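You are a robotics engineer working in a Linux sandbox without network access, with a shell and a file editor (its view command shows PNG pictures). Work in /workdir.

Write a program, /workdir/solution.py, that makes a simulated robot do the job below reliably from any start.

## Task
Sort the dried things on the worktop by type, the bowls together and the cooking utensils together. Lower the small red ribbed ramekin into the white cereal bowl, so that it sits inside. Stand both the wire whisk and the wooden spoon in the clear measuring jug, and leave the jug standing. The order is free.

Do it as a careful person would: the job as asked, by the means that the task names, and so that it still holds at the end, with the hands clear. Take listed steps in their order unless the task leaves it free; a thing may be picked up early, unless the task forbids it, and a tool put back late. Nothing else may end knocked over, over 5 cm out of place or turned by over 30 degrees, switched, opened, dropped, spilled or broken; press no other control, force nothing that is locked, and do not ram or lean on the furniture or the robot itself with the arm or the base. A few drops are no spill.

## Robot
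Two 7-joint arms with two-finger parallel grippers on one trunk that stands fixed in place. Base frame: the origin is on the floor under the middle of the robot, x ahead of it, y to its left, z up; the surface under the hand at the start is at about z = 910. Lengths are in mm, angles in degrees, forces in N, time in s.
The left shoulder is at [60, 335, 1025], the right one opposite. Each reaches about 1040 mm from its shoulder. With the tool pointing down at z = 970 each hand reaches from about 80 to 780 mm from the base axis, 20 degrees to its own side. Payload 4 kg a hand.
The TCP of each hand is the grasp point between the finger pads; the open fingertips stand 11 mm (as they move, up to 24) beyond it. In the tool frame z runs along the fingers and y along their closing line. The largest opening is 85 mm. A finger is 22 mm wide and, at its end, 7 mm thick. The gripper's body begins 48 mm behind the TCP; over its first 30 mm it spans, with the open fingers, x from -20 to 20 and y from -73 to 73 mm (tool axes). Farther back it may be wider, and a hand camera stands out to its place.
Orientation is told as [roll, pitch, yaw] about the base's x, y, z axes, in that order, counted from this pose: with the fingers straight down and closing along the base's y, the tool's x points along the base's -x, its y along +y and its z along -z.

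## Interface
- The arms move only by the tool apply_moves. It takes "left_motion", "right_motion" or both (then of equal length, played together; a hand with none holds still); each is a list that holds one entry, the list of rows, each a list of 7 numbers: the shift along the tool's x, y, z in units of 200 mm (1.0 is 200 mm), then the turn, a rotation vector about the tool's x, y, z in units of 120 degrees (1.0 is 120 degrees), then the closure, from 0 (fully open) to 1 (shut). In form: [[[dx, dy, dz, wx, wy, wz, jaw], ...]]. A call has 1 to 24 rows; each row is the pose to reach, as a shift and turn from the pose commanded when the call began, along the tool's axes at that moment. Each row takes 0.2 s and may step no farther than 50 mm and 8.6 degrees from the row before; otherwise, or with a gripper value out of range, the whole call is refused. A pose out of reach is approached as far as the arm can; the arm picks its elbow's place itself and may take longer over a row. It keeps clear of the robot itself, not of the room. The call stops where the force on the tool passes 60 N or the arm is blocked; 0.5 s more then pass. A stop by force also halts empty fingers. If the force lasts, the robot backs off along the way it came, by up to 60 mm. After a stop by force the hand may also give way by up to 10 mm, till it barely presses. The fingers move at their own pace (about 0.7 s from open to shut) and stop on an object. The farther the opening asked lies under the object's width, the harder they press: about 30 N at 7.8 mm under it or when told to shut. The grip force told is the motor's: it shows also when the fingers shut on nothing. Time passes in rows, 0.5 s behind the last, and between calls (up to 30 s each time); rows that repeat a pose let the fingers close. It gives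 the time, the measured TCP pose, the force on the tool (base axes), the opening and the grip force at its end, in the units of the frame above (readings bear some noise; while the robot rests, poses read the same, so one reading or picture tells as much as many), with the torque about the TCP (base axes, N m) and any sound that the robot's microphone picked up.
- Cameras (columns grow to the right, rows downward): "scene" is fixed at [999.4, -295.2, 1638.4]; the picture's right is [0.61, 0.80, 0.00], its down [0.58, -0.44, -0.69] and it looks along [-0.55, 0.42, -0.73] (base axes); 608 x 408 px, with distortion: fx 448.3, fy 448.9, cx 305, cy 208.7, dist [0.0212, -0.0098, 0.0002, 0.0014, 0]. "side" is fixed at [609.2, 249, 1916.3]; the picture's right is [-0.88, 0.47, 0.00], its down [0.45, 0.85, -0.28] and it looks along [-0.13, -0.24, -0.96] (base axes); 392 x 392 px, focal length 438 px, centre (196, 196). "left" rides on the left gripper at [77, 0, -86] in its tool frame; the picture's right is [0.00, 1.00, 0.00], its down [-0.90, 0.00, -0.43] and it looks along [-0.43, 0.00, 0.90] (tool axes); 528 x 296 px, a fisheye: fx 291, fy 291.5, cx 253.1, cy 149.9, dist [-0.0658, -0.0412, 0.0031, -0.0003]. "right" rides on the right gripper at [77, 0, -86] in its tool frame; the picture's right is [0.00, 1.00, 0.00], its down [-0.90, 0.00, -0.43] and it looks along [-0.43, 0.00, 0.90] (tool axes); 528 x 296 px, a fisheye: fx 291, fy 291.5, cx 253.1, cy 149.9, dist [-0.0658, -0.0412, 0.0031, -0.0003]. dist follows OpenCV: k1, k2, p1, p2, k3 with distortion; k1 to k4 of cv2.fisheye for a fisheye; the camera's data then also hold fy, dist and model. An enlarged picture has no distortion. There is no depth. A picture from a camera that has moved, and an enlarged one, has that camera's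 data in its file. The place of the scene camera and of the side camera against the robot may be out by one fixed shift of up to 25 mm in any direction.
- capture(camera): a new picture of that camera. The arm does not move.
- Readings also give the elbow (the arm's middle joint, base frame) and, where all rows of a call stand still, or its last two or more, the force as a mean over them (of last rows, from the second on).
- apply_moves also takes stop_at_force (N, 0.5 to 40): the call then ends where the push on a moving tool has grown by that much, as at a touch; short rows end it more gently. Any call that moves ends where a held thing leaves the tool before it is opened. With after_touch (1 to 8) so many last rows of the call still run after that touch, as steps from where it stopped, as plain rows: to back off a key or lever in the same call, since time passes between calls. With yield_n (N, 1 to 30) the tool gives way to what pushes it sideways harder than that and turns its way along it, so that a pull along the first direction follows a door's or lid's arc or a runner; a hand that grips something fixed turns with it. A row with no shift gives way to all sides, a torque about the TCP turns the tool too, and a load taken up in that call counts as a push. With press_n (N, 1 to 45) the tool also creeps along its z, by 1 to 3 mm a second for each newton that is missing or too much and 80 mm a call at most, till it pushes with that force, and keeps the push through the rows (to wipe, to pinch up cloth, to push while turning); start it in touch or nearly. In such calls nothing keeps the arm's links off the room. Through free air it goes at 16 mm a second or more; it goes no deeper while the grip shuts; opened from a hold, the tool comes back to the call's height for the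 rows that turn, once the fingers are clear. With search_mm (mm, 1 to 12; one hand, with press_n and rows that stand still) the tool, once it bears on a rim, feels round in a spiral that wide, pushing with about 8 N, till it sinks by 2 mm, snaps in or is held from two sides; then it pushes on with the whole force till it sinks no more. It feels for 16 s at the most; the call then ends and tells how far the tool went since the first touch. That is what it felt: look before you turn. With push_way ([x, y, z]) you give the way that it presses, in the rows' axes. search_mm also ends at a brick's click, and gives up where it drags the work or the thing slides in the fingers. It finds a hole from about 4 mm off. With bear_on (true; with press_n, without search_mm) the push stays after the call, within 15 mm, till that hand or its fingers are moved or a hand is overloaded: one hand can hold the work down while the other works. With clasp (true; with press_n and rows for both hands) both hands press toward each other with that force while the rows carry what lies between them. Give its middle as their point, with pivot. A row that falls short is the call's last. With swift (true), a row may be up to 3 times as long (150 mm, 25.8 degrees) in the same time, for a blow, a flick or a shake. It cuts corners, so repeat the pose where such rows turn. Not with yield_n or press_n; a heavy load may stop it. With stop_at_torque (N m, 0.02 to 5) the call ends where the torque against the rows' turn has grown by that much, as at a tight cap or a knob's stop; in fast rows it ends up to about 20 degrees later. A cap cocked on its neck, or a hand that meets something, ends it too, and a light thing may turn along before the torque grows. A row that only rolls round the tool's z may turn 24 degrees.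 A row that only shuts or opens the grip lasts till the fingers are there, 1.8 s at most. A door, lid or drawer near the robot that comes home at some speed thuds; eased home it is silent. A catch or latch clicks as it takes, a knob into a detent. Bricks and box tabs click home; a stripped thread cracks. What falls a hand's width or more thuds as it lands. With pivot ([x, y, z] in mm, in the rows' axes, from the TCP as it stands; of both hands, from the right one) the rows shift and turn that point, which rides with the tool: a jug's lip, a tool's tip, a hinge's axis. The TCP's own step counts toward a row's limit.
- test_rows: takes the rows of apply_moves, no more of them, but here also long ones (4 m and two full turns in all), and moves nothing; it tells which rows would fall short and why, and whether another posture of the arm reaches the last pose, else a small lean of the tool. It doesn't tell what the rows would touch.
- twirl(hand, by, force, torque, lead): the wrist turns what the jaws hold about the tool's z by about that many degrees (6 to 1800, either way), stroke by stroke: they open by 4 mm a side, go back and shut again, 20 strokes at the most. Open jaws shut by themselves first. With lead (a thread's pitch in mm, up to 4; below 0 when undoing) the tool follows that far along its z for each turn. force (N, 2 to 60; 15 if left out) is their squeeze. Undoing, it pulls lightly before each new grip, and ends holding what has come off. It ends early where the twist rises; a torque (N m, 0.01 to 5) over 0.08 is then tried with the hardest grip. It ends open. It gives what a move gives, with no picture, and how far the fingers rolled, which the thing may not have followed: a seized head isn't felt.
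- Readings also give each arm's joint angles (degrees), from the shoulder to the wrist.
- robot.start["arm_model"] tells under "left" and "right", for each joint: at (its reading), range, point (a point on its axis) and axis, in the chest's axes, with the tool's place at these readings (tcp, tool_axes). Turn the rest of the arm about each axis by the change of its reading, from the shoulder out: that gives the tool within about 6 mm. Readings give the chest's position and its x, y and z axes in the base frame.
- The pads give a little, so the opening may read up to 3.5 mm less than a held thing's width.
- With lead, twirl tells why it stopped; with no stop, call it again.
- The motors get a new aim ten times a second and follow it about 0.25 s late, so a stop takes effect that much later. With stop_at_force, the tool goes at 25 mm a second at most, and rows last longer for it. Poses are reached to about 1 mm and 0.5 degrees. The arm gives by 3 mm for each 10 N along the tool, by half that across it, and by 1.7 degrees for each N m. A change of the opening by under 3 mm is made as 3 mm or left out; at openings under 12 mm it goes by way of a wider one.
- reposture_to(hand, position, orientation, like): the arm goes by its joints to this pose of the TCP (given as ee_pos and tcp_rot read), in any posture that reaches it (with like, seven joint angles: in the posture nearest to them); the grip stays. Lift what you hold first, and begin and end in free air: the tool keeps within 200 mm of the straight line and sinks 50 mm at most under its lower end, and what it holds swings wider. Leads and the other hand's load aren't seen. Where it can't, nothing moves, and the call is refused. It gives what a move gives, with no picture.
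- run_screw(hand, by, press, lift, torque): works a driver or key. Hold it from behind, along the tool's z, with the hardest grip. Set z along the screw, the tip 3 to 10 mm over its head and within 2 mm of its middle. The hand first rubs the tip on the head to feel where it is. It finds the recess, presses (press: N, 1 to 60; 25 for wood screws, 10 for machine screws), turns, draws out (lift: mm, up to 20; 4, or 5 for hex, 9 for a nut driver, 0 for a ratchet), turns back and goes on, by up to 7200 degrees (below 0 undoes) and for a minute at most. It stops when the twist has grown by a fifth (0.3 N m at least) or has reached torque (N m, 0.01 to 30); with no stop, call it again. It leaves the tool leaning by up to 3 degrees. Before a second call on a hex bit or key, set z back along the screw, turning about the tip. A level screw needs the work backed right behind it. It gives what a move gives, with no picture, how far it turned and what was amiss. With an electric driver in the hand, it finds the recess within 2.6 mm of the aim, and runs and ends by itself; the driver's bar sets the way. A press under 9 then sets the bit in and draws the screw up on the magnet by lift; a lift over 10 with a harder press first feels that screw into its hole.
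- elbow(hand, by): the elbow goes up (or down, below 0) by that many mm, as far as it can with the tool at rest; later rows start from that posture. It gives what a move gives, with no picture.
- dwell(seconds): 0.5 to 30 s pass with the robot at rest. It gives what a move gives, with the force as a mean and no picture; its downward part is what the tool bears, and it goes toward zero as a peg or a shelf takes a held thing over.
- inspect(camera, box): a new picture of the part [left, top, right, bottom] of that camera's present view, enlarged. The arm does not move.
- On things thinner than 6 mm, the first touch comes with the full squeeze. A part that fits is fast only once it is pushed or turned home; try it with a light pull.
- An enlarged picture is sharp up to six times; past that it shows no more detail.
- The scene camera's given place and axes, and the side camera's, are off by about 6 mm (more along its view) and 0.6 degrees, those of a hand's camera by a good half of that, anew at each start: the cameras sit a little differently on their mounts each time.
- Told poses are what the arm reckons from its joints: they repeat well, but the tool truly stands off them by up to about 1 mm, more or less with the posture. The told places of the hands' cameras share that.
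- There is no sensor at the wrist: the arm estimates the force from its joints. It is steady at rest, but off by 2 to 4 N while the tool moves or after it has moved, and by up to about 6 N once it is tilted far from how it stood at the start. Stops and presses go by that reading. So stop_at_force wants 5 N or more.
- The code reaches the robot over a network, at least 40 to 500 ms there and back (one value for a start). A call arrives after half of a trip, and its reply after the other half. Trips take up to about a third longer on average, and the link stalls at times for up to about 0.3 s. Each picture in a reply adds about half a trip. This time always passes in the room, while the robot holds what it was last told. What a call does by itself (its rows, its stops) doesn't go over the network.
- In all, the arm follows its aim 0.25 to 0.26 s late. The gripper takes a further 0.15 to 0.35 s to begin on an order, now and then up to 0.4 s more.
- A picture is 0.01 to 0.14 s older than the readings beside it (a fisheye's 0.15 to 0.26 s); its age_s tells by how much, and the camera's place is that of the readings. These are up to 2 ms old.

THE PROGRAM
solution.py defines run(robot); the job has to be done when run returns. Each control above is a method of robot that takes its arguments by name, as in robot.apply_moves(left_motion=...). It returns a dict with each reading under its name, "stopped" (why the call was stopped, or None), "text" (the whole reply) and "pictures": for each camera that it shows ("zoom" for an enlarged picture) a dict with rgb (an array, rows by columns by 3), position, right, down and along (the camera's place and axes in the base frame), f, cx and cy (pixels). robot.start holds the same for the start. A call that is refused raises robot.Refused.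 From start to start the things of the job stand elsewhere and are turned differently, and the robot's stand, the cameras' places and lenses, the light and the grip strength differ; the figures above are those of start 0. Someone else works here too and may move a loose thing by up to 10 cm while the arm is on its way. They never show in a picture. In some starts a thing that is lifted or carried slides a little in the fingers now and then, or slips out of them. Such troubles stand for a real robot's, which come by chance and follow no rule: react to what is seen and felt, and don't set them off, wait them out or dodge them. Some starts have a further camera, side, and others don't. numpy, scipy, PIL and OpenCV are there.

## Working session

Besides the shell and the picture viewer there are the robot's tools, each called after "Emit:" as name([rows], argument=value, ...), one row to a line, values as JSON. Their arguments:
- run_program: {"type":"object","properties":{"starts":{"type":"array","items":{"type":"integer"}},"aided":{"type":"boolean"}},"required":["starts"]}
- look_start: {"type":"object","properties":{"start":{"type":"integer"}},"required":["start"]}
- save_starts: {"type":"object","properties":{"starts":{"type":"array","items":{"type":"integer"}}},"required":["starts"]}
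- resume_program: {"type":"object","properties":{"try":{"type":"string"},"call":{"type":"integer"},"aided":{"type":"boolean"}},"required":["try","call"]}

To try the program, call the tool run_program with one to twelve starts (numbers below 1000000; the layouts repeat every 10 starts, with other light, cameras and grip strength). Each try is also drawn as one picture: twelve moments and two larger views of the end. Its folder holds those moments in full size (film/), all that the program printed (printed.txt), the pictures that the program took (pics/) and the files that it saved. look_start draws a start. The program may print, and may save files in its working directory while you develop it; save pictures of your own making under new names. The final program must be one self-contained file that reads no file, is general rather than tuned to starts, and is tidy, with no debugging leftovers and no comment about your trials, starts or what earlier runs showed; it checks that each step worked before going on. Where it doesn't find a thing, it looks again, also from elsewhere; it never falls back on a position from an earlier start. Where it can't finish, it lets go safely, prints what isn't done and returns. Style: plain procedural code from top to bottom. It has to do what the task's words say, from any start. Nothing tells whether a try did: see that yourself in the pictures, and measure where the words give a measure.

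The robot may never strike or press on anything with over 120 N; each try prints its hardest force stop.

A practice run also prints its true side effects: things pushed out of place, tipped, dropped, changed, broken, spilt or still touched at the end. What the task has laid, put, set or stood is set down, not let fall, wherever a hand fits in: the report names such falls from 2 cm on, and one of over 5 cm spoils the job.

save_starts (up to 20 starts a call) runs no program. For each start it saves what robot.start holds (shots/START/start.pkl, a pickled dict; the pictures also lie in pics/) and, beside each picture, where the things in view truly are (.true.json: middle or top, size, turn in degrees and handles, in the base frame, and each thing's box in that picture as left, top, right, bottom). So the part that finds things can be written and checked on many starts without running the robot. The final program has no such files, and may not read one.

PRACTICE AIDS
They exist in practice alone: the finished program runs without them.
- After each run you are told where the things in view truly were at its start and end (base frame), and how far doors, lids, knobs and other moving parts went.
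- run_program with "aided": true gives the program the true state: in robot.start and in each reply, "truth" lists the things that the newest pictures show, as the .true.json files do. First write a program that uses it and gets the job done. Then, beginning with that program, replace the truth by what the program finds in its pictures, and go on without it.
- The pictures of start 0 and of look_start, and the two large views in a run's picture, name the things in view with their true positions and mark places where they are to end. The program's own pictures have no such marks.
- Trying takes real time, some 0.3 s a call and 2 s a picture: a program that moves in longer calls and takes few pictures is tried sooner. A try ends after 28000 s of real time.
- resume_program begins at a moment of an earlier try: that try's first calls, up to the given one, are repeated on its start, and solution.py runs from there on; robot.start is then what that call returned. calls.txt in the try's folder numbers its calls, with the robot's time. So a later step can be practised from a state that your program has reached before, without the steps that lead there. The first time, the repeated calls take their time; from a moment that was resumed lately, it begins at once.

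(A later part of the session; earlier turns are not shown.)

View /workdir/tmp/m0.png

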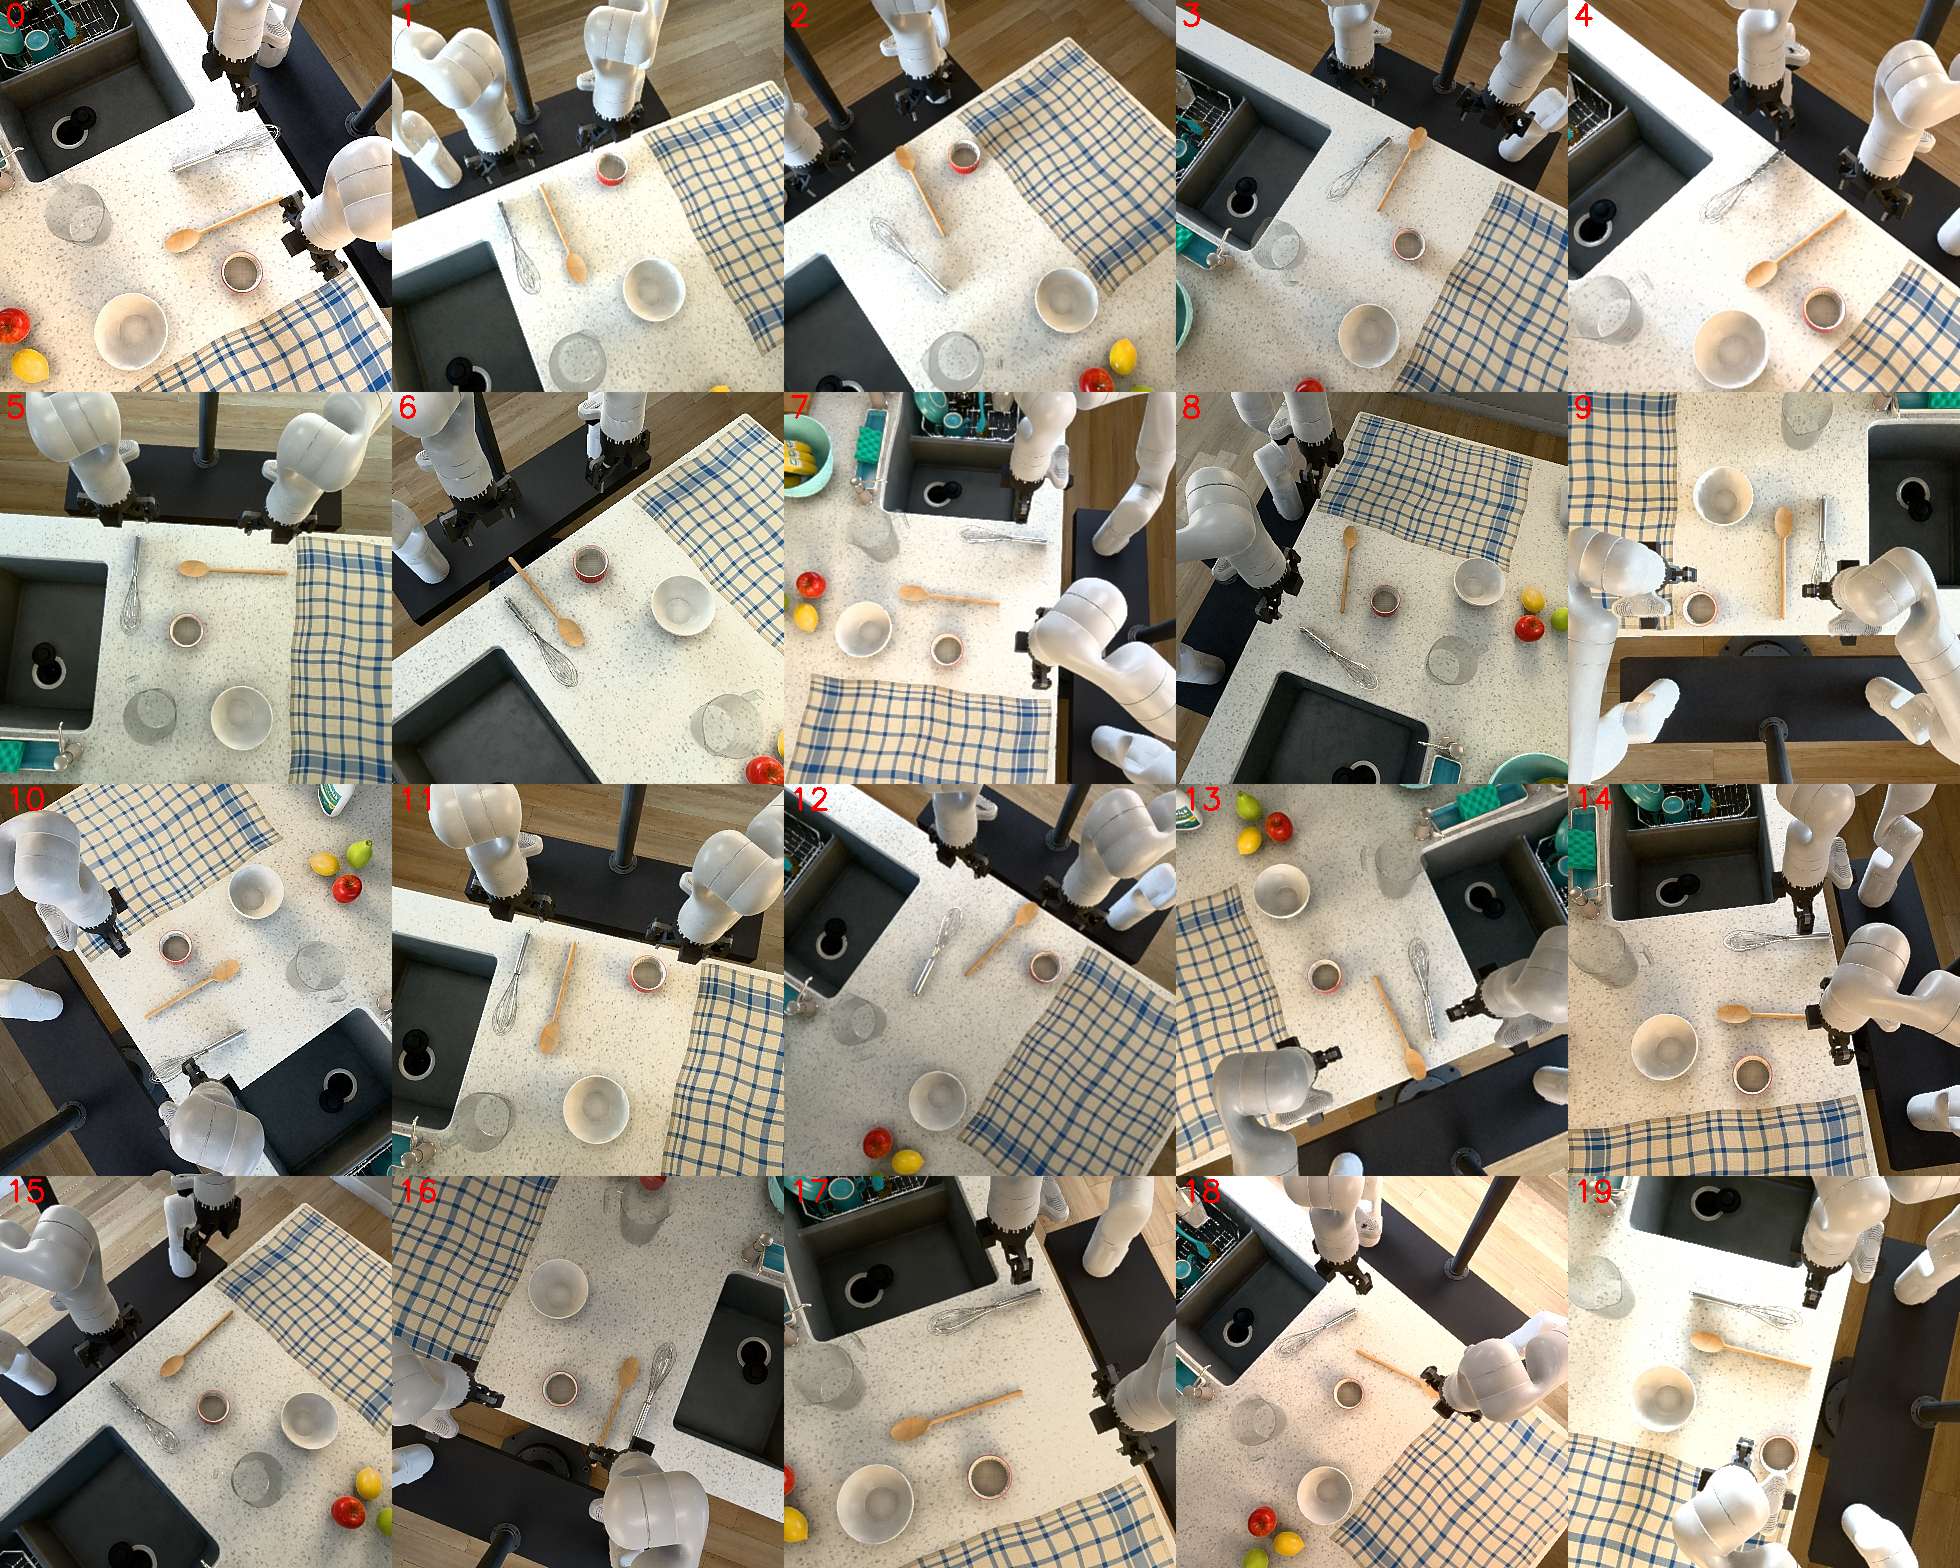

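View /workdir/tmp/m1.png

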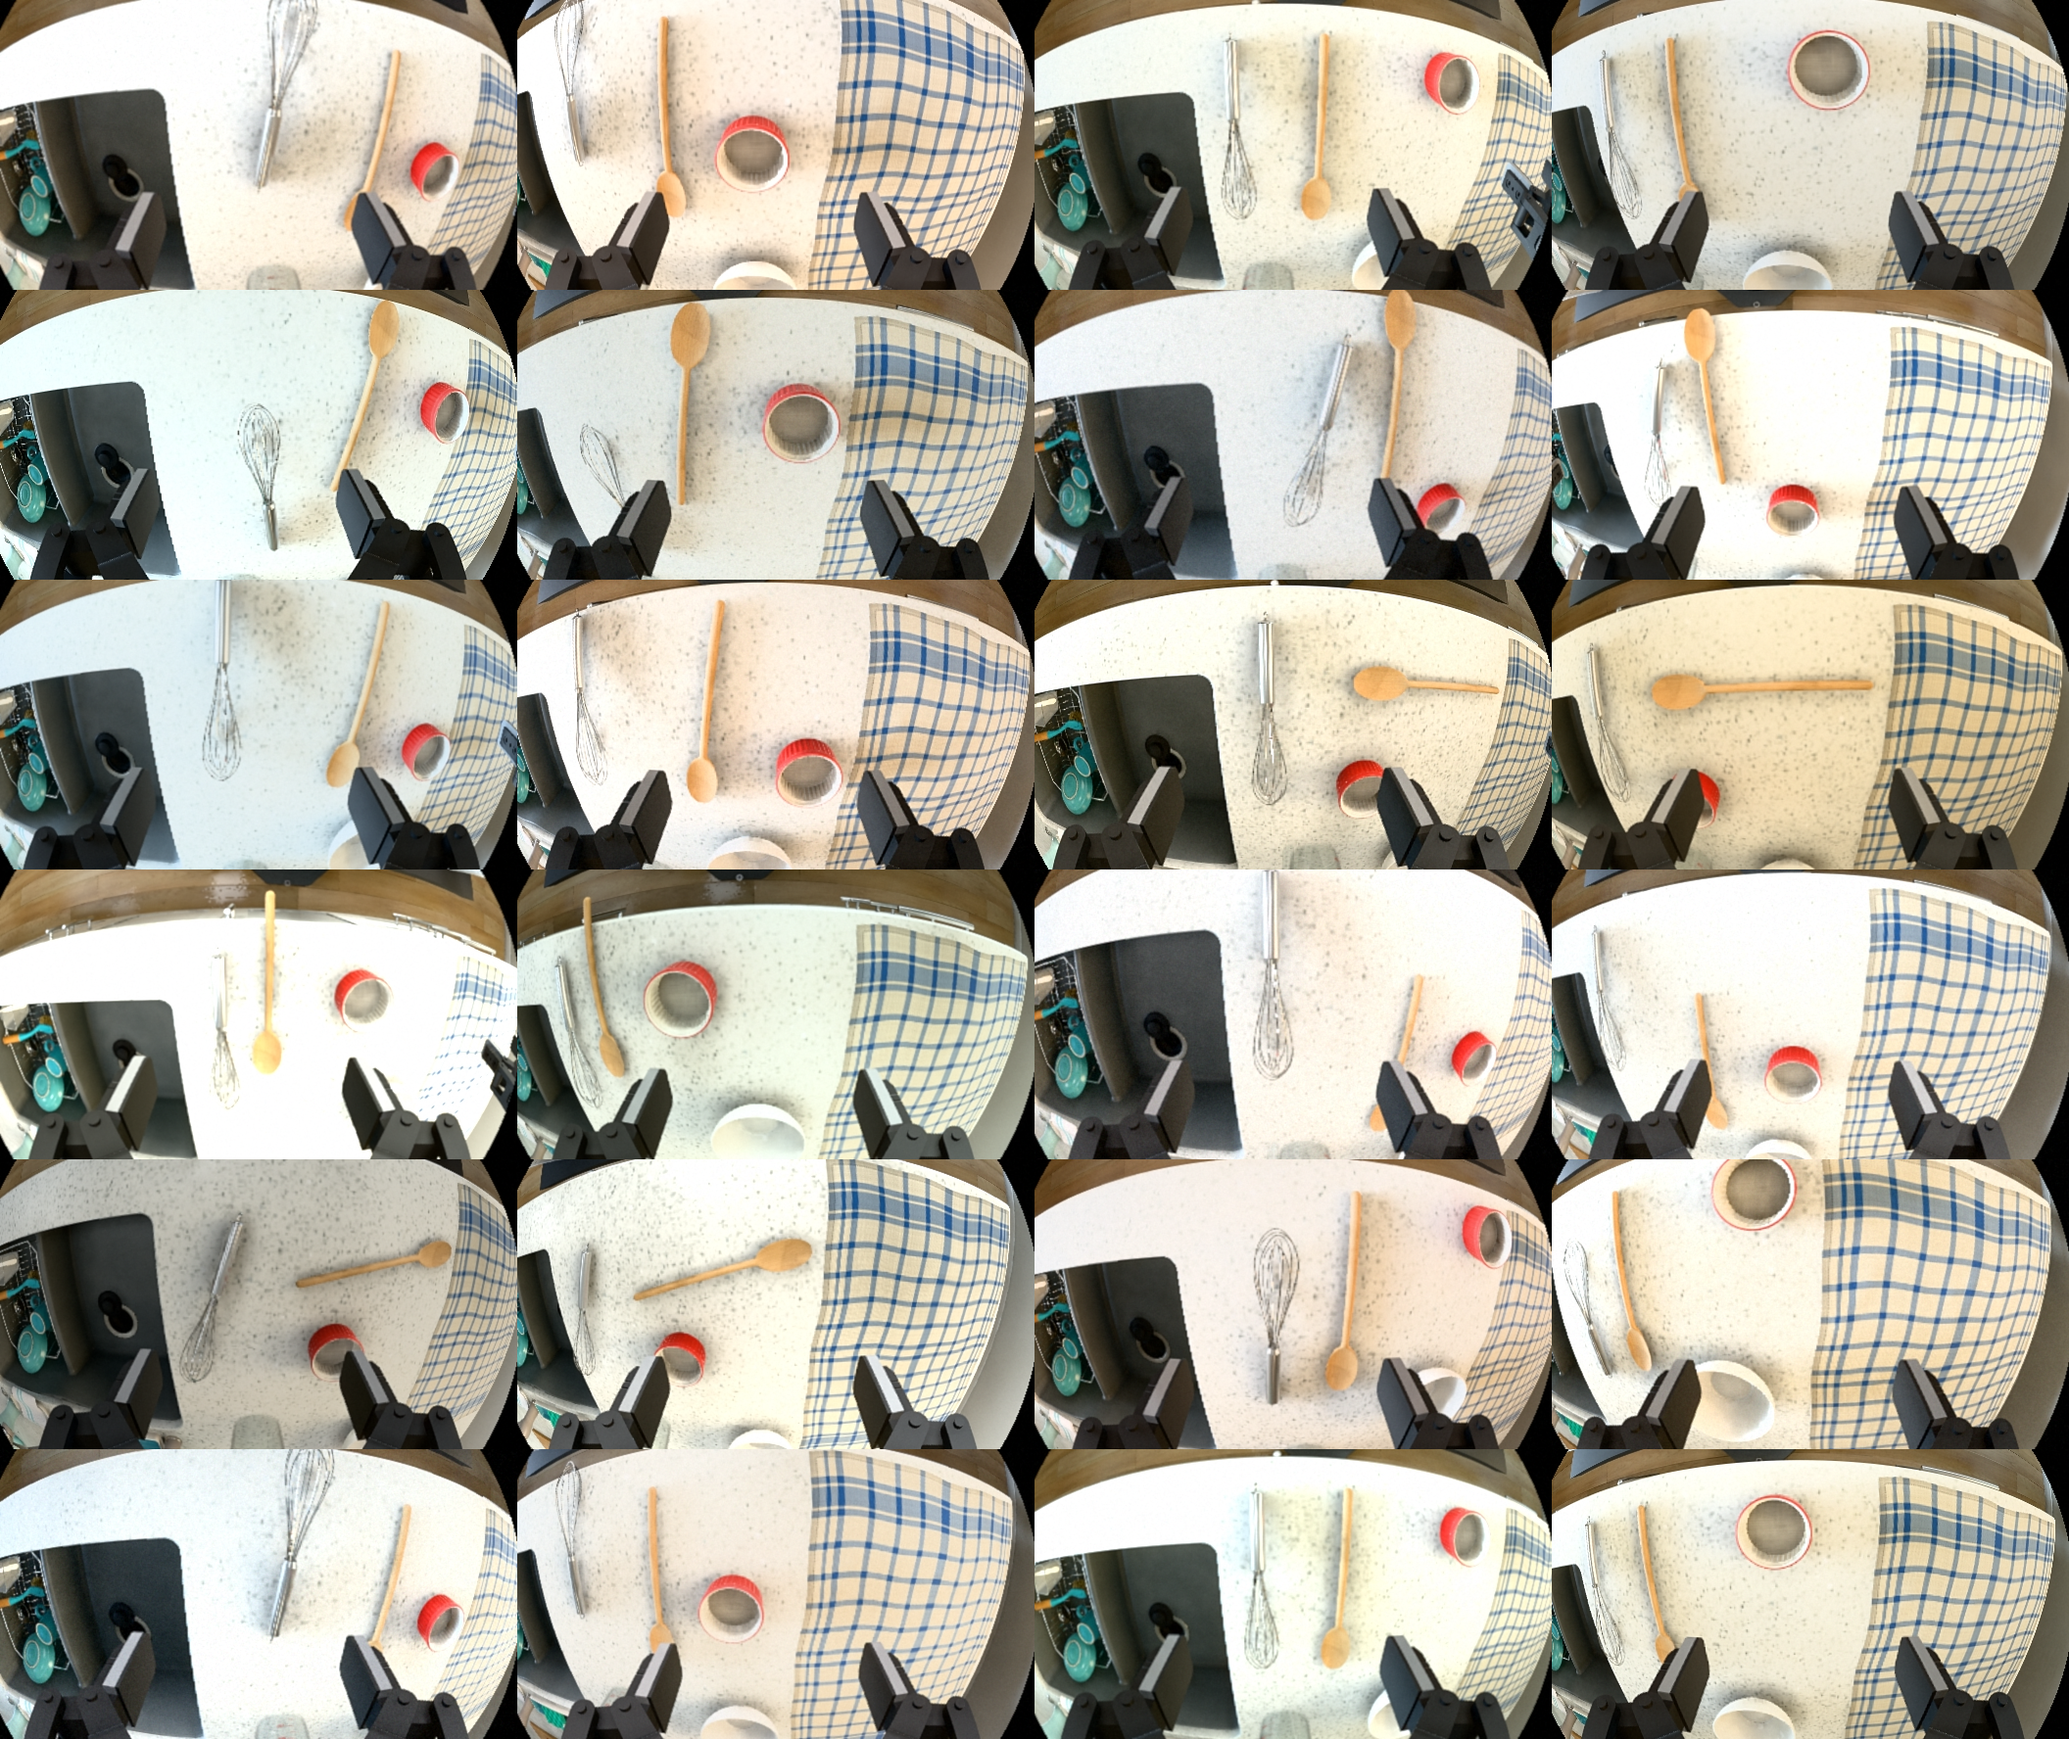

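```bash
cd /workdir; cat > base.py <<'EOF'
import numpy as np, cv2, pickle, time
from scipy.spatial.transform import Rotation as Rot
DOWN = np.diag([-1.0, 1.0, -1.0])
S = {}
def note(r):
    S['r'] = r
    return r
def pose(hand):
    r = S['r']
    return np.array(r[hand+'_ee_pos'], float), Rot.from_euler('xyz', r[hand+'_tcp_rot'], degrees=True).as_matrix() @ DOWN
def ori(yaw=0, pitch=0, roll=0):
    return Rot.from_euler('xyz', [roll, pitch, yaw], degrees=True).as_matrix() @ DOWN
def rows_for(p0, R0, pts, jaw):
    return [list(map(float, np.r_[R0.T @ (p - p0) / 200, Rot.from_matrix(R0.T @ R).as_rotvec(degrees=True) / 120, jaw])) for p, R in pts]
def interp(p0, R0, way, step=40, turn=7.5):
    out = []
    for p, R in way:
        p = np.array(p, float)
        rv = Rot.from_matrix(R0.T @ R).as_rotvec()
        n = int(max(1, np.ceil(np.linalg.norm(p - p0) / step), np.ceil(np.degrees(np.linalg.norm(rv)) / turn)))
        for k in range(1, n + 1):
            out.append((p0 + (p - p0) * k / n, R0 @ Rot.from_rotvec(rv * k / n).as_matrix()))
        p0, R0 = p, R
    return out
JAW = {'left': 0.0, 'right': 0.0}
def move(robot, hand, way, step=40, turn=7.5, **kw):
    pts = interp(*pose(hand), way, step, turn)
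    while pts:
        n = 20
        part, pts = pts[:n], pts[n:]
        r = note(robot.apply_moves(**{hand + '_motion': [rows_for(*pose(hand), part, JAW[hand])]}, **kw))
        if r['stopped']:
            print('stopped', r['stopped']); return r
    p, R = pose(hand)
    print(hand, 'at', p, 'err', np.round(p - way[-1][0], 1), round(np.degrees(Rot.from_matrix(R.T @ way[-1][1]).magnitude()), 1), r[hand + '_joint angles'], 'elbow', r[hand+'_elbow'], 't', r['time'])
    return r
def grip(robot, hand, opening):
    JAW[hand] = float(np.clip(1 - opening / 85, 0, 1))
    r = note(robot.apply_moves(**{hand + '_motion': [[[0, 0, 0, 0, 0, 0, JAW[hand]]]]}))
    print(hand, 'opening', r[hand + '_opening'], 'force', r[hand + '_grip_force'])
    return r
EOF
cat base.py > solution.py; cat >> solution.py <<'EOF'
def run(robot):
    note(robot.start)
    print([a for a in dir(robot) if not a.startswith('_')])
    print(robot.start['truth'])
    P = []
    def snap(c, box=None):
        t=time.time()
        r = robot.inspect(camera=c, box=box) if box else robot.capture(camera=c)
        print(c, box, {k: (v if k not in ('pictures','truth') else '..') for k, v in r.items()} if len(P)<2 else '', time.time()-t)
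        for k, p in r['pictures'].items():
            print('  ', k, {a: (b if a != 'rgb' else b.shape) for a, b in p.items()})
            P.append(p)
    snap('scene', [260, 250, 390, 390])
    snap('scene', [380, 200, 500, 310])
    snap('left', [0, 0, 528, 296])
    snap('left', [130, 0, 390, 296])
    p, R = pose('right')
    r = robot.test_rows(right_motion=[rows_for(p, R, [(np.array([600,-50,1200.]), ori(0,-20)), (np.array([900,-50,1200.]), ori(0,0)), (np.array([600,-50,1200.]), ori(-90,0)),(np.array([600,-50,1200.]), ori(90,0))], 0)])
    print({k: v for k, v in r.items() if k not in ('pictures','truth')})
    r = robot.test_rows(right_motion=[rows_for(p, R, [(np.array([600,-50,1200.]), ori(0,-20))], 0)])
    print({k: v for k, v in r.items() if k not in ('pictures','truth')})
    t=time.time()
    r = move(robot, 'left', [([400, 400, 1200], ori(0))])
    print(time.time()-t, r['text'], list(r['pictures']))
    move(robot, 'right', [([500, -44, 1200], ori(0, -20))])
    snap('right'); snap('right', [130, 20, 390, 280])
    move(robot, 'right', [([720, -44, 1200], ori(0, -20))])
    snap('right'); snap('right', [130, 20, 390, 280])
    move(robot, 'right', [([450, -60, 1060], ori(0, 0))])
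    snap('right'); snap('right', [130, 0, 390, 296])
    move(robot, 'right', [([370, -60, 1060], ori(0, 0))])
    snap('right'); snap('right', [130, 0, 390, 296])
    move(robot, 'right', [([370, -200, 1200], ori(0, 0))])
    move(robot, 'left', [([560, 211, 1100], ori(0, -25))])
    snap('left'); snap('left', [130, 20, 390, 280])
    move(robot, 'left', [([730, 211, 1100], ori(0, -20))])
    snap('left'); snap('left', [130, 20, 390, 280])
    pickle.dump(P, open('P.pkl', 'wb'))
EOF
```

```text
(no output)
```

Emit:
run_program(starts=[0], aided=true)

```text
start 0: the program ran to its end; ended at 19 s after 26 calls; force stops 0; side effects: none; picture: runs/002_start0/film.png
truly, at the start (base frame, mm): ramekin middle [486.0, 213.0, 933.0], turned -26.0 degrees; cereal bowl middle [747.0, 211.0, 944.0], turned -73.0 degrees; whisk middle [375.0, -59.0, 937.0], turned 172.0 degrees; measuring jug top [737.0, -44.0, 914.0], turned -86.0 degrees; wooden spoon middle [457.0, 94.0, 918.0], turned -4.0 degrees; measuring jug middle [738.0, -59.0, 982.0], turned -86.0 degrees
truly, at the end (base frame, mm): ramekin middle [486.0, 213.0, 933.0], turned -26.0 degrees; cereal bowl middle [747.0, 211.0, 944.0], turned -73.0 degrees; whisk middle [375.0, -59.0, 937.0], turned 172.0 degrees; measuring jug top [737.0, -44.0, 914.0], turned -86.0 degrees; wooden spoon middle [457.0, 94.0, 918.0], turned -4.0 degrees; measuring jug middle [738.0, -59.0, 982.0], turned -86.0 degrees; lemon middle [965.0, 176.0, 938.0], turned -60.0 degrees; apple middle [970.0, 81.0, 943.0], turned -90.0 degrees; pear middle [1060.0, 141.0, 959.0], turned -90.0 degrees; checked tea towel middle [599.0, 546.0, 911.0], its own corners [[264.0, 780.0, 911.0], [268.0, 317.0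, 912.0], [930.0, 309.0, 911.0], [925.0, 771.0, 911.0]], 100% lying open; spray bottle middle [1110.0, 331.0, 1045.0], turned -110.0 degrees; spray bottle trigger middle [1122.0, 366.0, 1135.0], turned to -0.0 degrees (shut 0.0, open 20.0)
truly, parts that move: top left unit drawer slides from 0 (shut) to 555 (open) mm: 0 at the start, 0 to 0 on the way, 0 at the end; soap pump slides from 0 (shut) to 13 (open) mm: -0 at the start, -0 to -0 on the way, -0 at the end; spray bottle trigger turns from 0 (shut) to 20 (open) degrees: -0 at the start, -0 to -0 on the way, -0 at the end
[154.1, -279.9, 1432.0] t 11.8
right None  1.2355985641479492
   right {'position': array([ 292.8,  -60. , 1144.9]), 'right': array([-2.1e-03,  1.0e+00,  2.0e-04]), 'down': array([0.9013, 0.0018, 0.4332]), 'along': array([ 0.4332,  0.001 , -0.9013]), 'f': 291.0, 'cx': 253.1, 'cy': 149.9, 'fy': 291.5, 'dist': array([-0.0658, -0.0412,  0.0031, -0.0003]), 'model': 'fisheye', 'age_s': 0.178, 'rgb': (296, 528, 3)}
right [130, 0, 390, 296]  1.240304708480835
   zoom {'position': array([ 293.2,  -60.1, 1145. ]), 'right': array([-0.002,  1.   ,  0.   ]), 'down': array([0.9019, 0.0017, 0.432 ]), 'along': array([ 4.320e-01,  8.000e-04, -9.019e-01]), 'f': 406.1, 'cx': 248.3, 'cy': 268.4, 'age_s': 0.165, 'rgb': (528, 528, 3)}
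right at [ 370.  -199.8 1200.3] err [0.  0.2 0.3] 0.4 [16.4, 4.2, -7.0, 73.8, 0.7, 102.1, 156.4] elbow [89.9, -326.9, 1444.0] t 13.8
left at [ 560.   212.8 1100.6] err [0.  1.8 0.6] 0.3 [-27.2, 20.6, -62.7, 88.1, 34.7, 63.0, 138.4] elbow [182.9, 403.0, 1421.1] t 16.5
left None  1.6461982727050781
   left {'position': array([ 454.1,  212.4, 1147. ]), 'right': array([-0.0027,  1.    , -0.001 ]), 'down': array([0.6379, 0.0025, 0.7701]), 'along': array([ 0.7701,  0.0014, -0.6379]), 'f': 291.0, 'cx': 253.1, 'cy': 149.9, 'fy': 291.5, 'dist': array([-0.0658, -0.0412,  0.0031, -0.0003]), 'model': 'fisheye', 'age_s': 0.214, 'rgb': (296, 528, 3)}
left [130, 20, 390, 280]  1.190277338027954
   zoom {'position': array([ 454.1,  212.3, 1147. ]), 'right': array([-0.0025,  1.    , -0.001 ]), 'down': array([0.638 , 0.0024, 0.77  ]), 'along': array([ 0.77  ,  0.0013, -0.638 ]), 'f': 480.3, 'cx': 246.6, 'cy': 263.6, 'age_s': 0.214, 'rgb': (528, 528, 3)}
left at [ 729.8  210.1 1100.5] err [-0.2 -0.9  0.5] 0.4 [-4.6, 45.8, -51.6, 42.8, 44.3, 84.2, 152.5] elbow [357.2, 362.0, 1321.9] t 18.7
left None  1.2385501861572266
   left {'position': array([ 627.8,  210.7, 1155.5]), 'right': array([ 0.007 ,  1.    , -0.0014]), 'down': array([ 0.6998, -0.0039,  0.7144]), 'along': array([ 0.7144, -0.006 , -0.6998]), 'f': 291.0, 'cx': 253.1, 'cy': 149.9, 'fy': 291.5, 'dist': array([-0.0658, -0.0412,  0.0031, -0.0003]), 'model': 'fisheye', 'age_s': 0.228, 'rgb': (296, 528, 3)}
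left [130, 20, 390, 280]  1.0589063167572021
   zoom {'position': array([ 627.8,  210.8, 1155.3]), 'right': array([ 0.0068,  1.    , -0.0013]), 'down': array([ 0.6997, -0.0039,  0.7144]), 'along': array([ 0.7144, -0.0057, -0.6997]), 'f': 480.3, 'cx': 246.6, 'cy': 263.6, 'age_s': 0.205, 'rgb': (528, 528, 3)}
```

```bash
cd /workdir; ls -R runs/002_start0; cut -c1-1200 runs/002_start0/printed.txt | head -60; cat runs/002_start0/calls.txt
```

```text
runs/002_start0:
P.pkl
calls.txt
film
film.png
pics
printed.txt
solution.py

runs/002_start0/film:
00_0s.png
01_0s.png
02_5s.png
03_5s.png
04_5s.png
05_11s.png
06_11s.png
07_17s.png
08_17s.png
09_17s.png
10_19s.png
11_19s.png

runs/002_start0/pics:
000_left.json
000_left.png
000_right.json
000_right.png
000_scene.json
000_scene.png
000_side.json
000_side.png
001_zoom.json
001_zoom.png
002_zoom.json
002_zoom.png
003_zoom.json
003_zoom.png
004_zoom.json
004_zoom.png
010_right.json
010_right.png
011_zoom.json
011_zoom.png
013_right.json
013_right.png
014_zoom.json
014_zoom.png
017_right.json
017_right.png
018_zoom.json
018_zoom.png
020_right.json
020_right.png
021_zoom.json
021_zoom.png
025_left.json
025_left.png
026_zoom.json
026_zoom.png
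028_left.json
028_left.png
029_zoom.json
029_zoom.png
['Refused', 'start']
[{'name': 'ramekin', 'centre': [486.0, 213.0, 933.0], 'size': [90.0, 88.0, 46.0], 'yaw': -26.0, 'tilt': 0, 'foot_top_z': [910.0, 956.0]}, {'name': 'cereal bowl', 'centre': [747.0, 211.0, 944.0], 'size': [150.0, 148.0, 68.0], 'yaw': -73.0, 'tilt': 0, 'foot_top_z': [910.0, 978.0]}, {'name': 'whisk', 'centre': [375.0, -59.0, 937.0], 'size': [289.0, 56.0, 53.0], 'yaw': 172.0, 'tilt': 0, 'foot_top_z': [910.0, 963.0], 'handles': [[455.0, -69.0, 924.0]]}, {'name': 'measuring jug', 'top': [737.0, -44.0, 914.0], 'size': [72.0, 72.0], 'yaw': -86.0}, {'name': 'wooden spoon', 'centre': [457.0, 94.0, 918.0], 'size': [299.0, 48.0, 16.0], 'yaw': -4.0, 'tilt': 0, 'foot_top_z': [910.0, 926.0], 'handles': [[398.0, 98.0, 916.0]]}, {'name': 'measuring jug', 'centre': [738.0, -59.0, 982.0], 'size': [173.0, 120.0, 145.0], 'yaw': -86.0, 'tilt': 0, 'foot_top_z': [910.0, 1055.0], 'handles': [[743.0, -139.0, 990.0]]}]
scene [260, 250, 390, 390] {'stopped': None, 'text': '2.94 times; it has an f, cx and cy of its own', '2.94 times; it has an f, cx and cy of its own': '', 'truth': '..', 'pictures': '..'} 1.5174870491027832
   zoom {'position': array([ 999.4, -295.2, 1638.4]), 'right': array([0.6057, 0.7957, 0.    ]), 'down': array([ 0.5773, -0.4394, -0.6882]), 'along': array([-0.5476,  0.4168, -0.7256]), 'f': 1318.5, 'cx': 245.3, 'cy': -121.2, 'age_s': 0.045, 'rgb': (410, 608, 3)}
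scene [380, 200, 500, 310] {'stopped': None, 'text': '3.74 times; it has an f, cx and cy of its own', '3.74 times; it has an f, cx and cy of its own': '', 'truth': '..', 'pictures': '..'} 0.8604915142059326
   zoom {'position': array([ 999.4, -295.2, 1638.4]), 'right': array([0.6057, 0.7957, 0.    ]), 'down': array([ 0.5773, -0.4394, -0.6882]), 'along': array([-0.5476,  0.4168, -0.7256]), 'f': 1675.4, 'cx': -198.3, 'cy': 32.3, 'age_s': 0.042, 'rgb': (410, 608, 3)}
left [0, 0, 528, 296]  1.5108768939971924
   zoom {'position': array([ 322.6,  226.9, 1256.7]), 'right': array([1.e-04, 1.e+00, 2.e-04]), 'down': array([ 9.019e-01, -2.000e-04,  4.320e-01]), 'along': array([ 4.320e-01,  2.000e-04, -9.019e-01]), 'f': 123.1, 'cx': 263.8, 'cy': 263.8, 'age_s': 0.223, 'rgb': (528, 528, 3)}
left [130, 0, 390, 296]  1.1616461277008057
   zoom {'position': array([ 322.6,  226.9, 1256.7]), 'right': array([2.e-04, 1.e+00, 2.e-04]), 'down': array([ 9.019e-01, -2.000e-04,  4.321e-01]), 'along': array([ 4.321e-01,  1.000e-04, -9.019e-01]), 'f': 406.1, 'cx': 248.3, 'cy': 268.4, 'age_s': 0.209, 'rgb': (528, 528, 3)}
{'stopped': None, 'text': 'right hand would fall short: row 2, 3, 4 (row 2: joint 4 at its end (1 is at the shoulder); short by 258.0 mm and 18.0 degrees; no clear posture reaches the last pose from here; it does with the tool turned by [0.0, -30.0, 0.0] degrees about the base axes)', 'right hand would fall short': 'row 2, 3, 4 (row 2: joint 4 at its end (1 is at the shoulder); short by 258.0 mm and 18.0 degrees; no clear posture reaches the last pose from here; it does with the tool turned by [0.0, -30.0, 0.0] degrees about the base axes)'}
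{'stopped': None, 'text': 'every row is in reach', 'every row is in reach': ''}
left at [ 400.1  398.7 1200. ] err [ 0.1 -1.3  0. ] 0.1 [-64.6, 15.6, -74.0, 71.1, 15.5, 104.0, 175.0] elbow [96.8, 431.1, 1432.0] t 3.9
3.296428680419922 time: 3.9
left_ee_pos: [400.1, 398.7, 1200.0]
left_tcp_rot: [0.1, 0.0, 0.0]
left_force: [0.1, -0.8, 1.5]
left_torque: [0.22, -0.1, 0.21]
left_opening: 85.2
left_grip_force: 0.1
left_joint angles: [-64.6, 15.6, -74.0, 71.1, 15.5, 104.0, 175.0]
left_elbow: [96.8, 431.1, 1432.0]
right_ee_pos: [365.6, -88.8, 1169.0]
right_tcp_rot: [0.0, 0.0, 0.0]
right_force: [-0.4, -0.8, 2.4]
right_torque: [0.1, -0.04, 0.03]
right_opening: 85.2
right_grip_force: 0.0
right_joint angles: [34.9, 10.8, -4.1, 71.9, 0.8, 97.3, 141.1]
right_elbow: [127.0, -290.0, 1437.9]
left joints allow a turn about the tool's z of: [30.0, -360.0]
chest position: [-0.1, 0.1, 1024.7]
chest axes: [[1.0, 0.0, 0.0], [0.0, 1.0, 0.0], [0.0, 0.0, 1.0]] []
right at [ 500.1  -43.  1200.7] err [0.1 1.  0.7] 0.5 [38.1, 19.0, -3.8, 58.3, 14.3, 87.9, 139.7] elbow [170.9, -249.9, 1423.0] t 5.3
right None  1.6269657611846924
   right {'position': array([ 398.4,  -43.5, 1253.7]), 'right': array([ 0.0026,  1.    , -0.0027]), 'down': array([ 0.7046, -0.    ,  0.7096]), 'along': array([ 0.7096, -0.0037, -0.7046]), 'f': 291.0, 'cx': 253.1, 'cy': 149.9, 'fy': 291.5, 'dist': array([-0.0658, -0.0412,  0.0031, -0.0003]), 'model': 'fisheye', 'age_s': 0.158, 'rgb': (296, 528, 3)}
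right [130, 20, 390, 280]  1.1460559368133545
   zoom {'position': array([ 398.2,  -44.3, 1253.5]), 'right': array([ 0.0028,  1.    , -0.0025]), 'down': array([ 7.037e-01, -2.000e-04,  7.105e-01]), 'along': array([ 0.7105, -0.0038, -0.7037]), 'f': 480.3, 'cx': 246.6, 'cy': 263.6, 'age_s': 0.168, 'rgb': (528, 528, 3)}
right at [ 661.4  -44.4 1200.2] err [-58.6  -0.4   0.2] 0.5 [29.8, 50.1, -2.3, 1.6, 12.8, 109.9, 155.3] elbow [343.1, -173.9, 1294.9] t 7.7
right None  1.354006052017212
   right {'position': array([ 559.1,  -45.7, 1252.5]), 'right': array([1.0e-04, 1.0e+00, 4.1e-03]), 'down': array([ 0.6945, -0.003 ,  0.7196]), 'along': array([ 0.7196,  0.0028, -0.6944]), 'f': 291.0, 'cx': 253.1, 'cy': 149.9, 'fy': 291.5, 'dist': array([-0.0658, -0.0412,  0.0031, -0.0003]), 'model': 'fisheye', 'age_s': 0.183, 'rgb': (296, 528, 3)}
right [130, 20, 390, 280]  1.2692227363586426
   zoom {'position': array([ 559.1,  -45.7, 1252.5]), 'right': array([1.e-04, 1.e+00, 4.e-03]), 'down': array([ 0.6944, -0.0029,  0.7196]), 'along': array([ 0.7196,  0.0027, -0.6944]), 'f': 480.3, 'cx': 246.6, 'cy': 263.6, 'age_s': 0.17, 'rgb': (528, 528, 3)}
right at [ 449.1  -60.8 1060.5] err [-0.9 -0.8  0.5] 0.2 [27.8, 23.2, -10.6, 75.0, 4.2, 82.2, 142.0] elbow [208.0, -258.0, 1412.0] t 10.6
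right None  1.609102725982666
   right {'position': array([ 372. ,  -61.5, 1145.2]), 'right': array([-1.8e-03,  1.0e+00, -2.0e-04]), 'down': array([0.9022, 0.0017, 0.4313]), 'along': array([ 4.313e-01,  6.000e-04, -9.022e-01]), 'f': 291.0, 'cx': 253.1, 'cy': 149.9, 'fy': 291.5, 'dist': array([-0.0658, -0.0412,  0.0031, -0.0003]), 'model': 'fisheye', 'age_s': 0.158, 'rgb': (296, 528, 3)}
right [130, 0, 390, 296]  1.2959914207458496
   zoom {'position': array([ 372.3,  -61.6, 1145. ]), 'right': array([-1.6e-03,  1.0e+00, -5.0e-04]), 'down': array([0.9026, 0.0017, 0.4305]), 'along': array([ 4.305e-01,  3.000e-04, -9.026e-01]), 'f': 406.1, 'cx': 248.3, 'cy': 268.4, 'age_s': 0.178, 'rgb': (528, 528, 3)}
right at [ 370.2  -59.5 1060. ] err [0.2 0.5 0. ] 0.3 [31.0, 14.9, -13.2, 87.1, 3.6, 78.4, 135.7] elbow [154.1, -279.9, 1432.0] t 11.8
right None  1.2355985641479492
   right {'position': array([ 292.8,  -60. , 1144.9]), 'right': array([-2.1e-03,  1.0e+00,  2.0e-04]), 'down': array([0.9013, 0.0018, 0.4332]), 'along': array([ 0.4332,  0.001 , -0.9013]), 'f': 291.0, 'cx': 253.1, 'cy': 149.9, 'fy': 291.5, 'dist': array([-0.0658, -0.0412,  0.0031, -0.0003]), 'model': 'fisheye', 'age_s': 0.178, 'rgb': (296, 528, 3)}
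right [130, 0, 390, 296]  1.240304708480835
   zoom {'position': array([ 293.2,  -60.1, 1145. ]), 'right': array([-0.002,  1.   ,  0.   ]), 'down': array([0.9019, 0.0017, 0.432 ]), 'along': array([ 4.320e-01,  8.000e-04, -9.019e-01]), 'f': 406.1, 'cx': 248.3, 'cy': 268.4, 'age_s': 0.165, 'rgb': (528, 528, 3)}
right at [ 370.  -199.8 1200.3] err [0.  0.2 0.3] 0.4 [16.4, 4.2, -7.0, 73.8, 0.7, 102.1, 156.4] elbow [89.9, -326.9, 1444.0] t 13.8
left at [ 560.   212.8 1100.6] err [0.  1.8 0.6] 0.3 [-27.2, 20.6, -62.7, 88.1, 34.7, 63.0, 138.4] elbow [182.9, 403.0, 1421.1] t 16.5
left None  1.6461982727050781
   left {'position': array([ 454.1,  212.4, 1147. ]), 'right': array([-0.0027,  1.    , -0.001 ]), 'down': array([0.6379, 0.0025, 0.7701]), 'along': array([ 0.7701,  0.0014, -0.6379]), 'f': 291.0, 'cx': 253.1, 'cy': 149.9, 'fy': 291.5, 'dist': array([-0.0658, -0.0412,  0.0031, -0.0003]), 'model': 'fisheye', 'age_s': 0.214, 'rgb': (296, 528, 3)}
left [130, 20, 390, 280]  1.190277338027954
   zoom {'position': array([ 454.1,  212.3, 1147. ]), 'right': array([-0.0025,  1.    , -0.001 ]), 'down': array([0.638 , 0.0024, 0.77  ]), 'along': array([ 0.77  ,  0.0013, -0.638 ]), 'f': 480.3, 'cx': 246.6, 'cy': 263.6, 'age_s': 0.214, 'rgb': (528, 528, 3)}
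left at [ 729.8  210.1 1100.5] err [-0.2 -0.9  0.5] 0.4 [-4.6, 45.8, -51.6, 42.8, 44.3, 84.2, 152.5] elbow [357.2, 362.0, 1321.9] t 18.7
1 0.1 s inspect
2 0.2 s inspect
3 0.3 s inspect
4 0.5 s inspect
5 0.6 s test_rows
6 0.7 s test_rows
7 3.9 s apply_moves
8 5.3 s apply_moves
9 5.4 s capture
10 5.5 s inspect
11 7.7 s apply_moves
12 7.8 s capture
13 7.9 s inspect
14 10.6 s apply_moves
15 10.6 s capture
16 10.7 s inspect
17 11.8 s apply_moves
18 11.8 s capture
19 12.0 s inspect
20 13.8 s apply_moves
21 16.5 s apply_moves
22 16.6 s capture
23 16.7 s inspect
24 18.7 s apply_moves
25 18.8 s capture
26 18.9 s inspect
```

View /workdir/runs/002_start0/film.png

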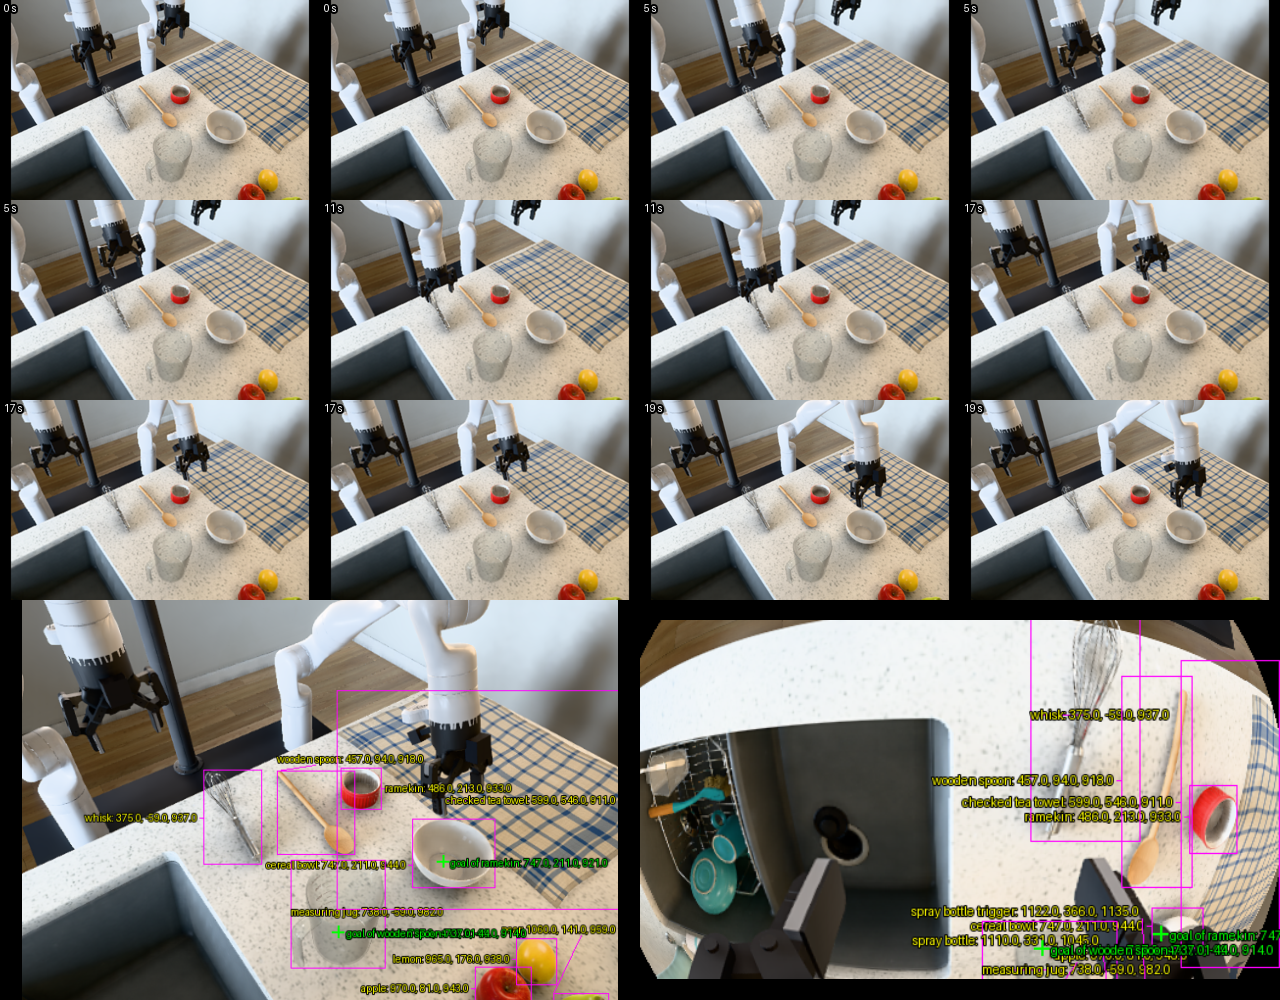

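```bash
cd /workdir; cat > mont.py <<'EOF'
import sys,cv2,numpy as np,os
def mont(ims,cols,out,labels=None):
    h=max(i.shape[0] for i in ims);w=max(i.shape[1] for i in ims)
    rows=-(-len(ims)//cols)
    M=np.zeros((rows*h,cols*w,3),np.uint8)
    for k,i in enumerate(ims):
        if i.ndim==2: i=np.dstack([i]*3)
        i=np.ascontiguousarray(np.clip(i,0,255).astype(np.uint8))
        if labels: cv2.putText(i,str(labels[k]),(3,16),0,0.55,(255,0,255),2)
        M[k//cols*h:k//cols*h+i.shape[0],k%cols*w:k%cols*w+i.shape[1]]=i
    cv2.imwrite(out,M)
if __name__=='__main__':
    fs=sys.argv[3:]
    mont([cv2.imread(f) for f in fs],int(sys.argv[2]),sys.argv[1],[os.path.basename(f)[:-4] for f in fs])
EOF
python3 mont.py tmp/m0.png 3 runs/002_start0/pics/*zoom.png;python3 mont.py tmp/m1.png 3 runs/002_start0/pics/0[12]*t.png
```

```text
(no output)
```

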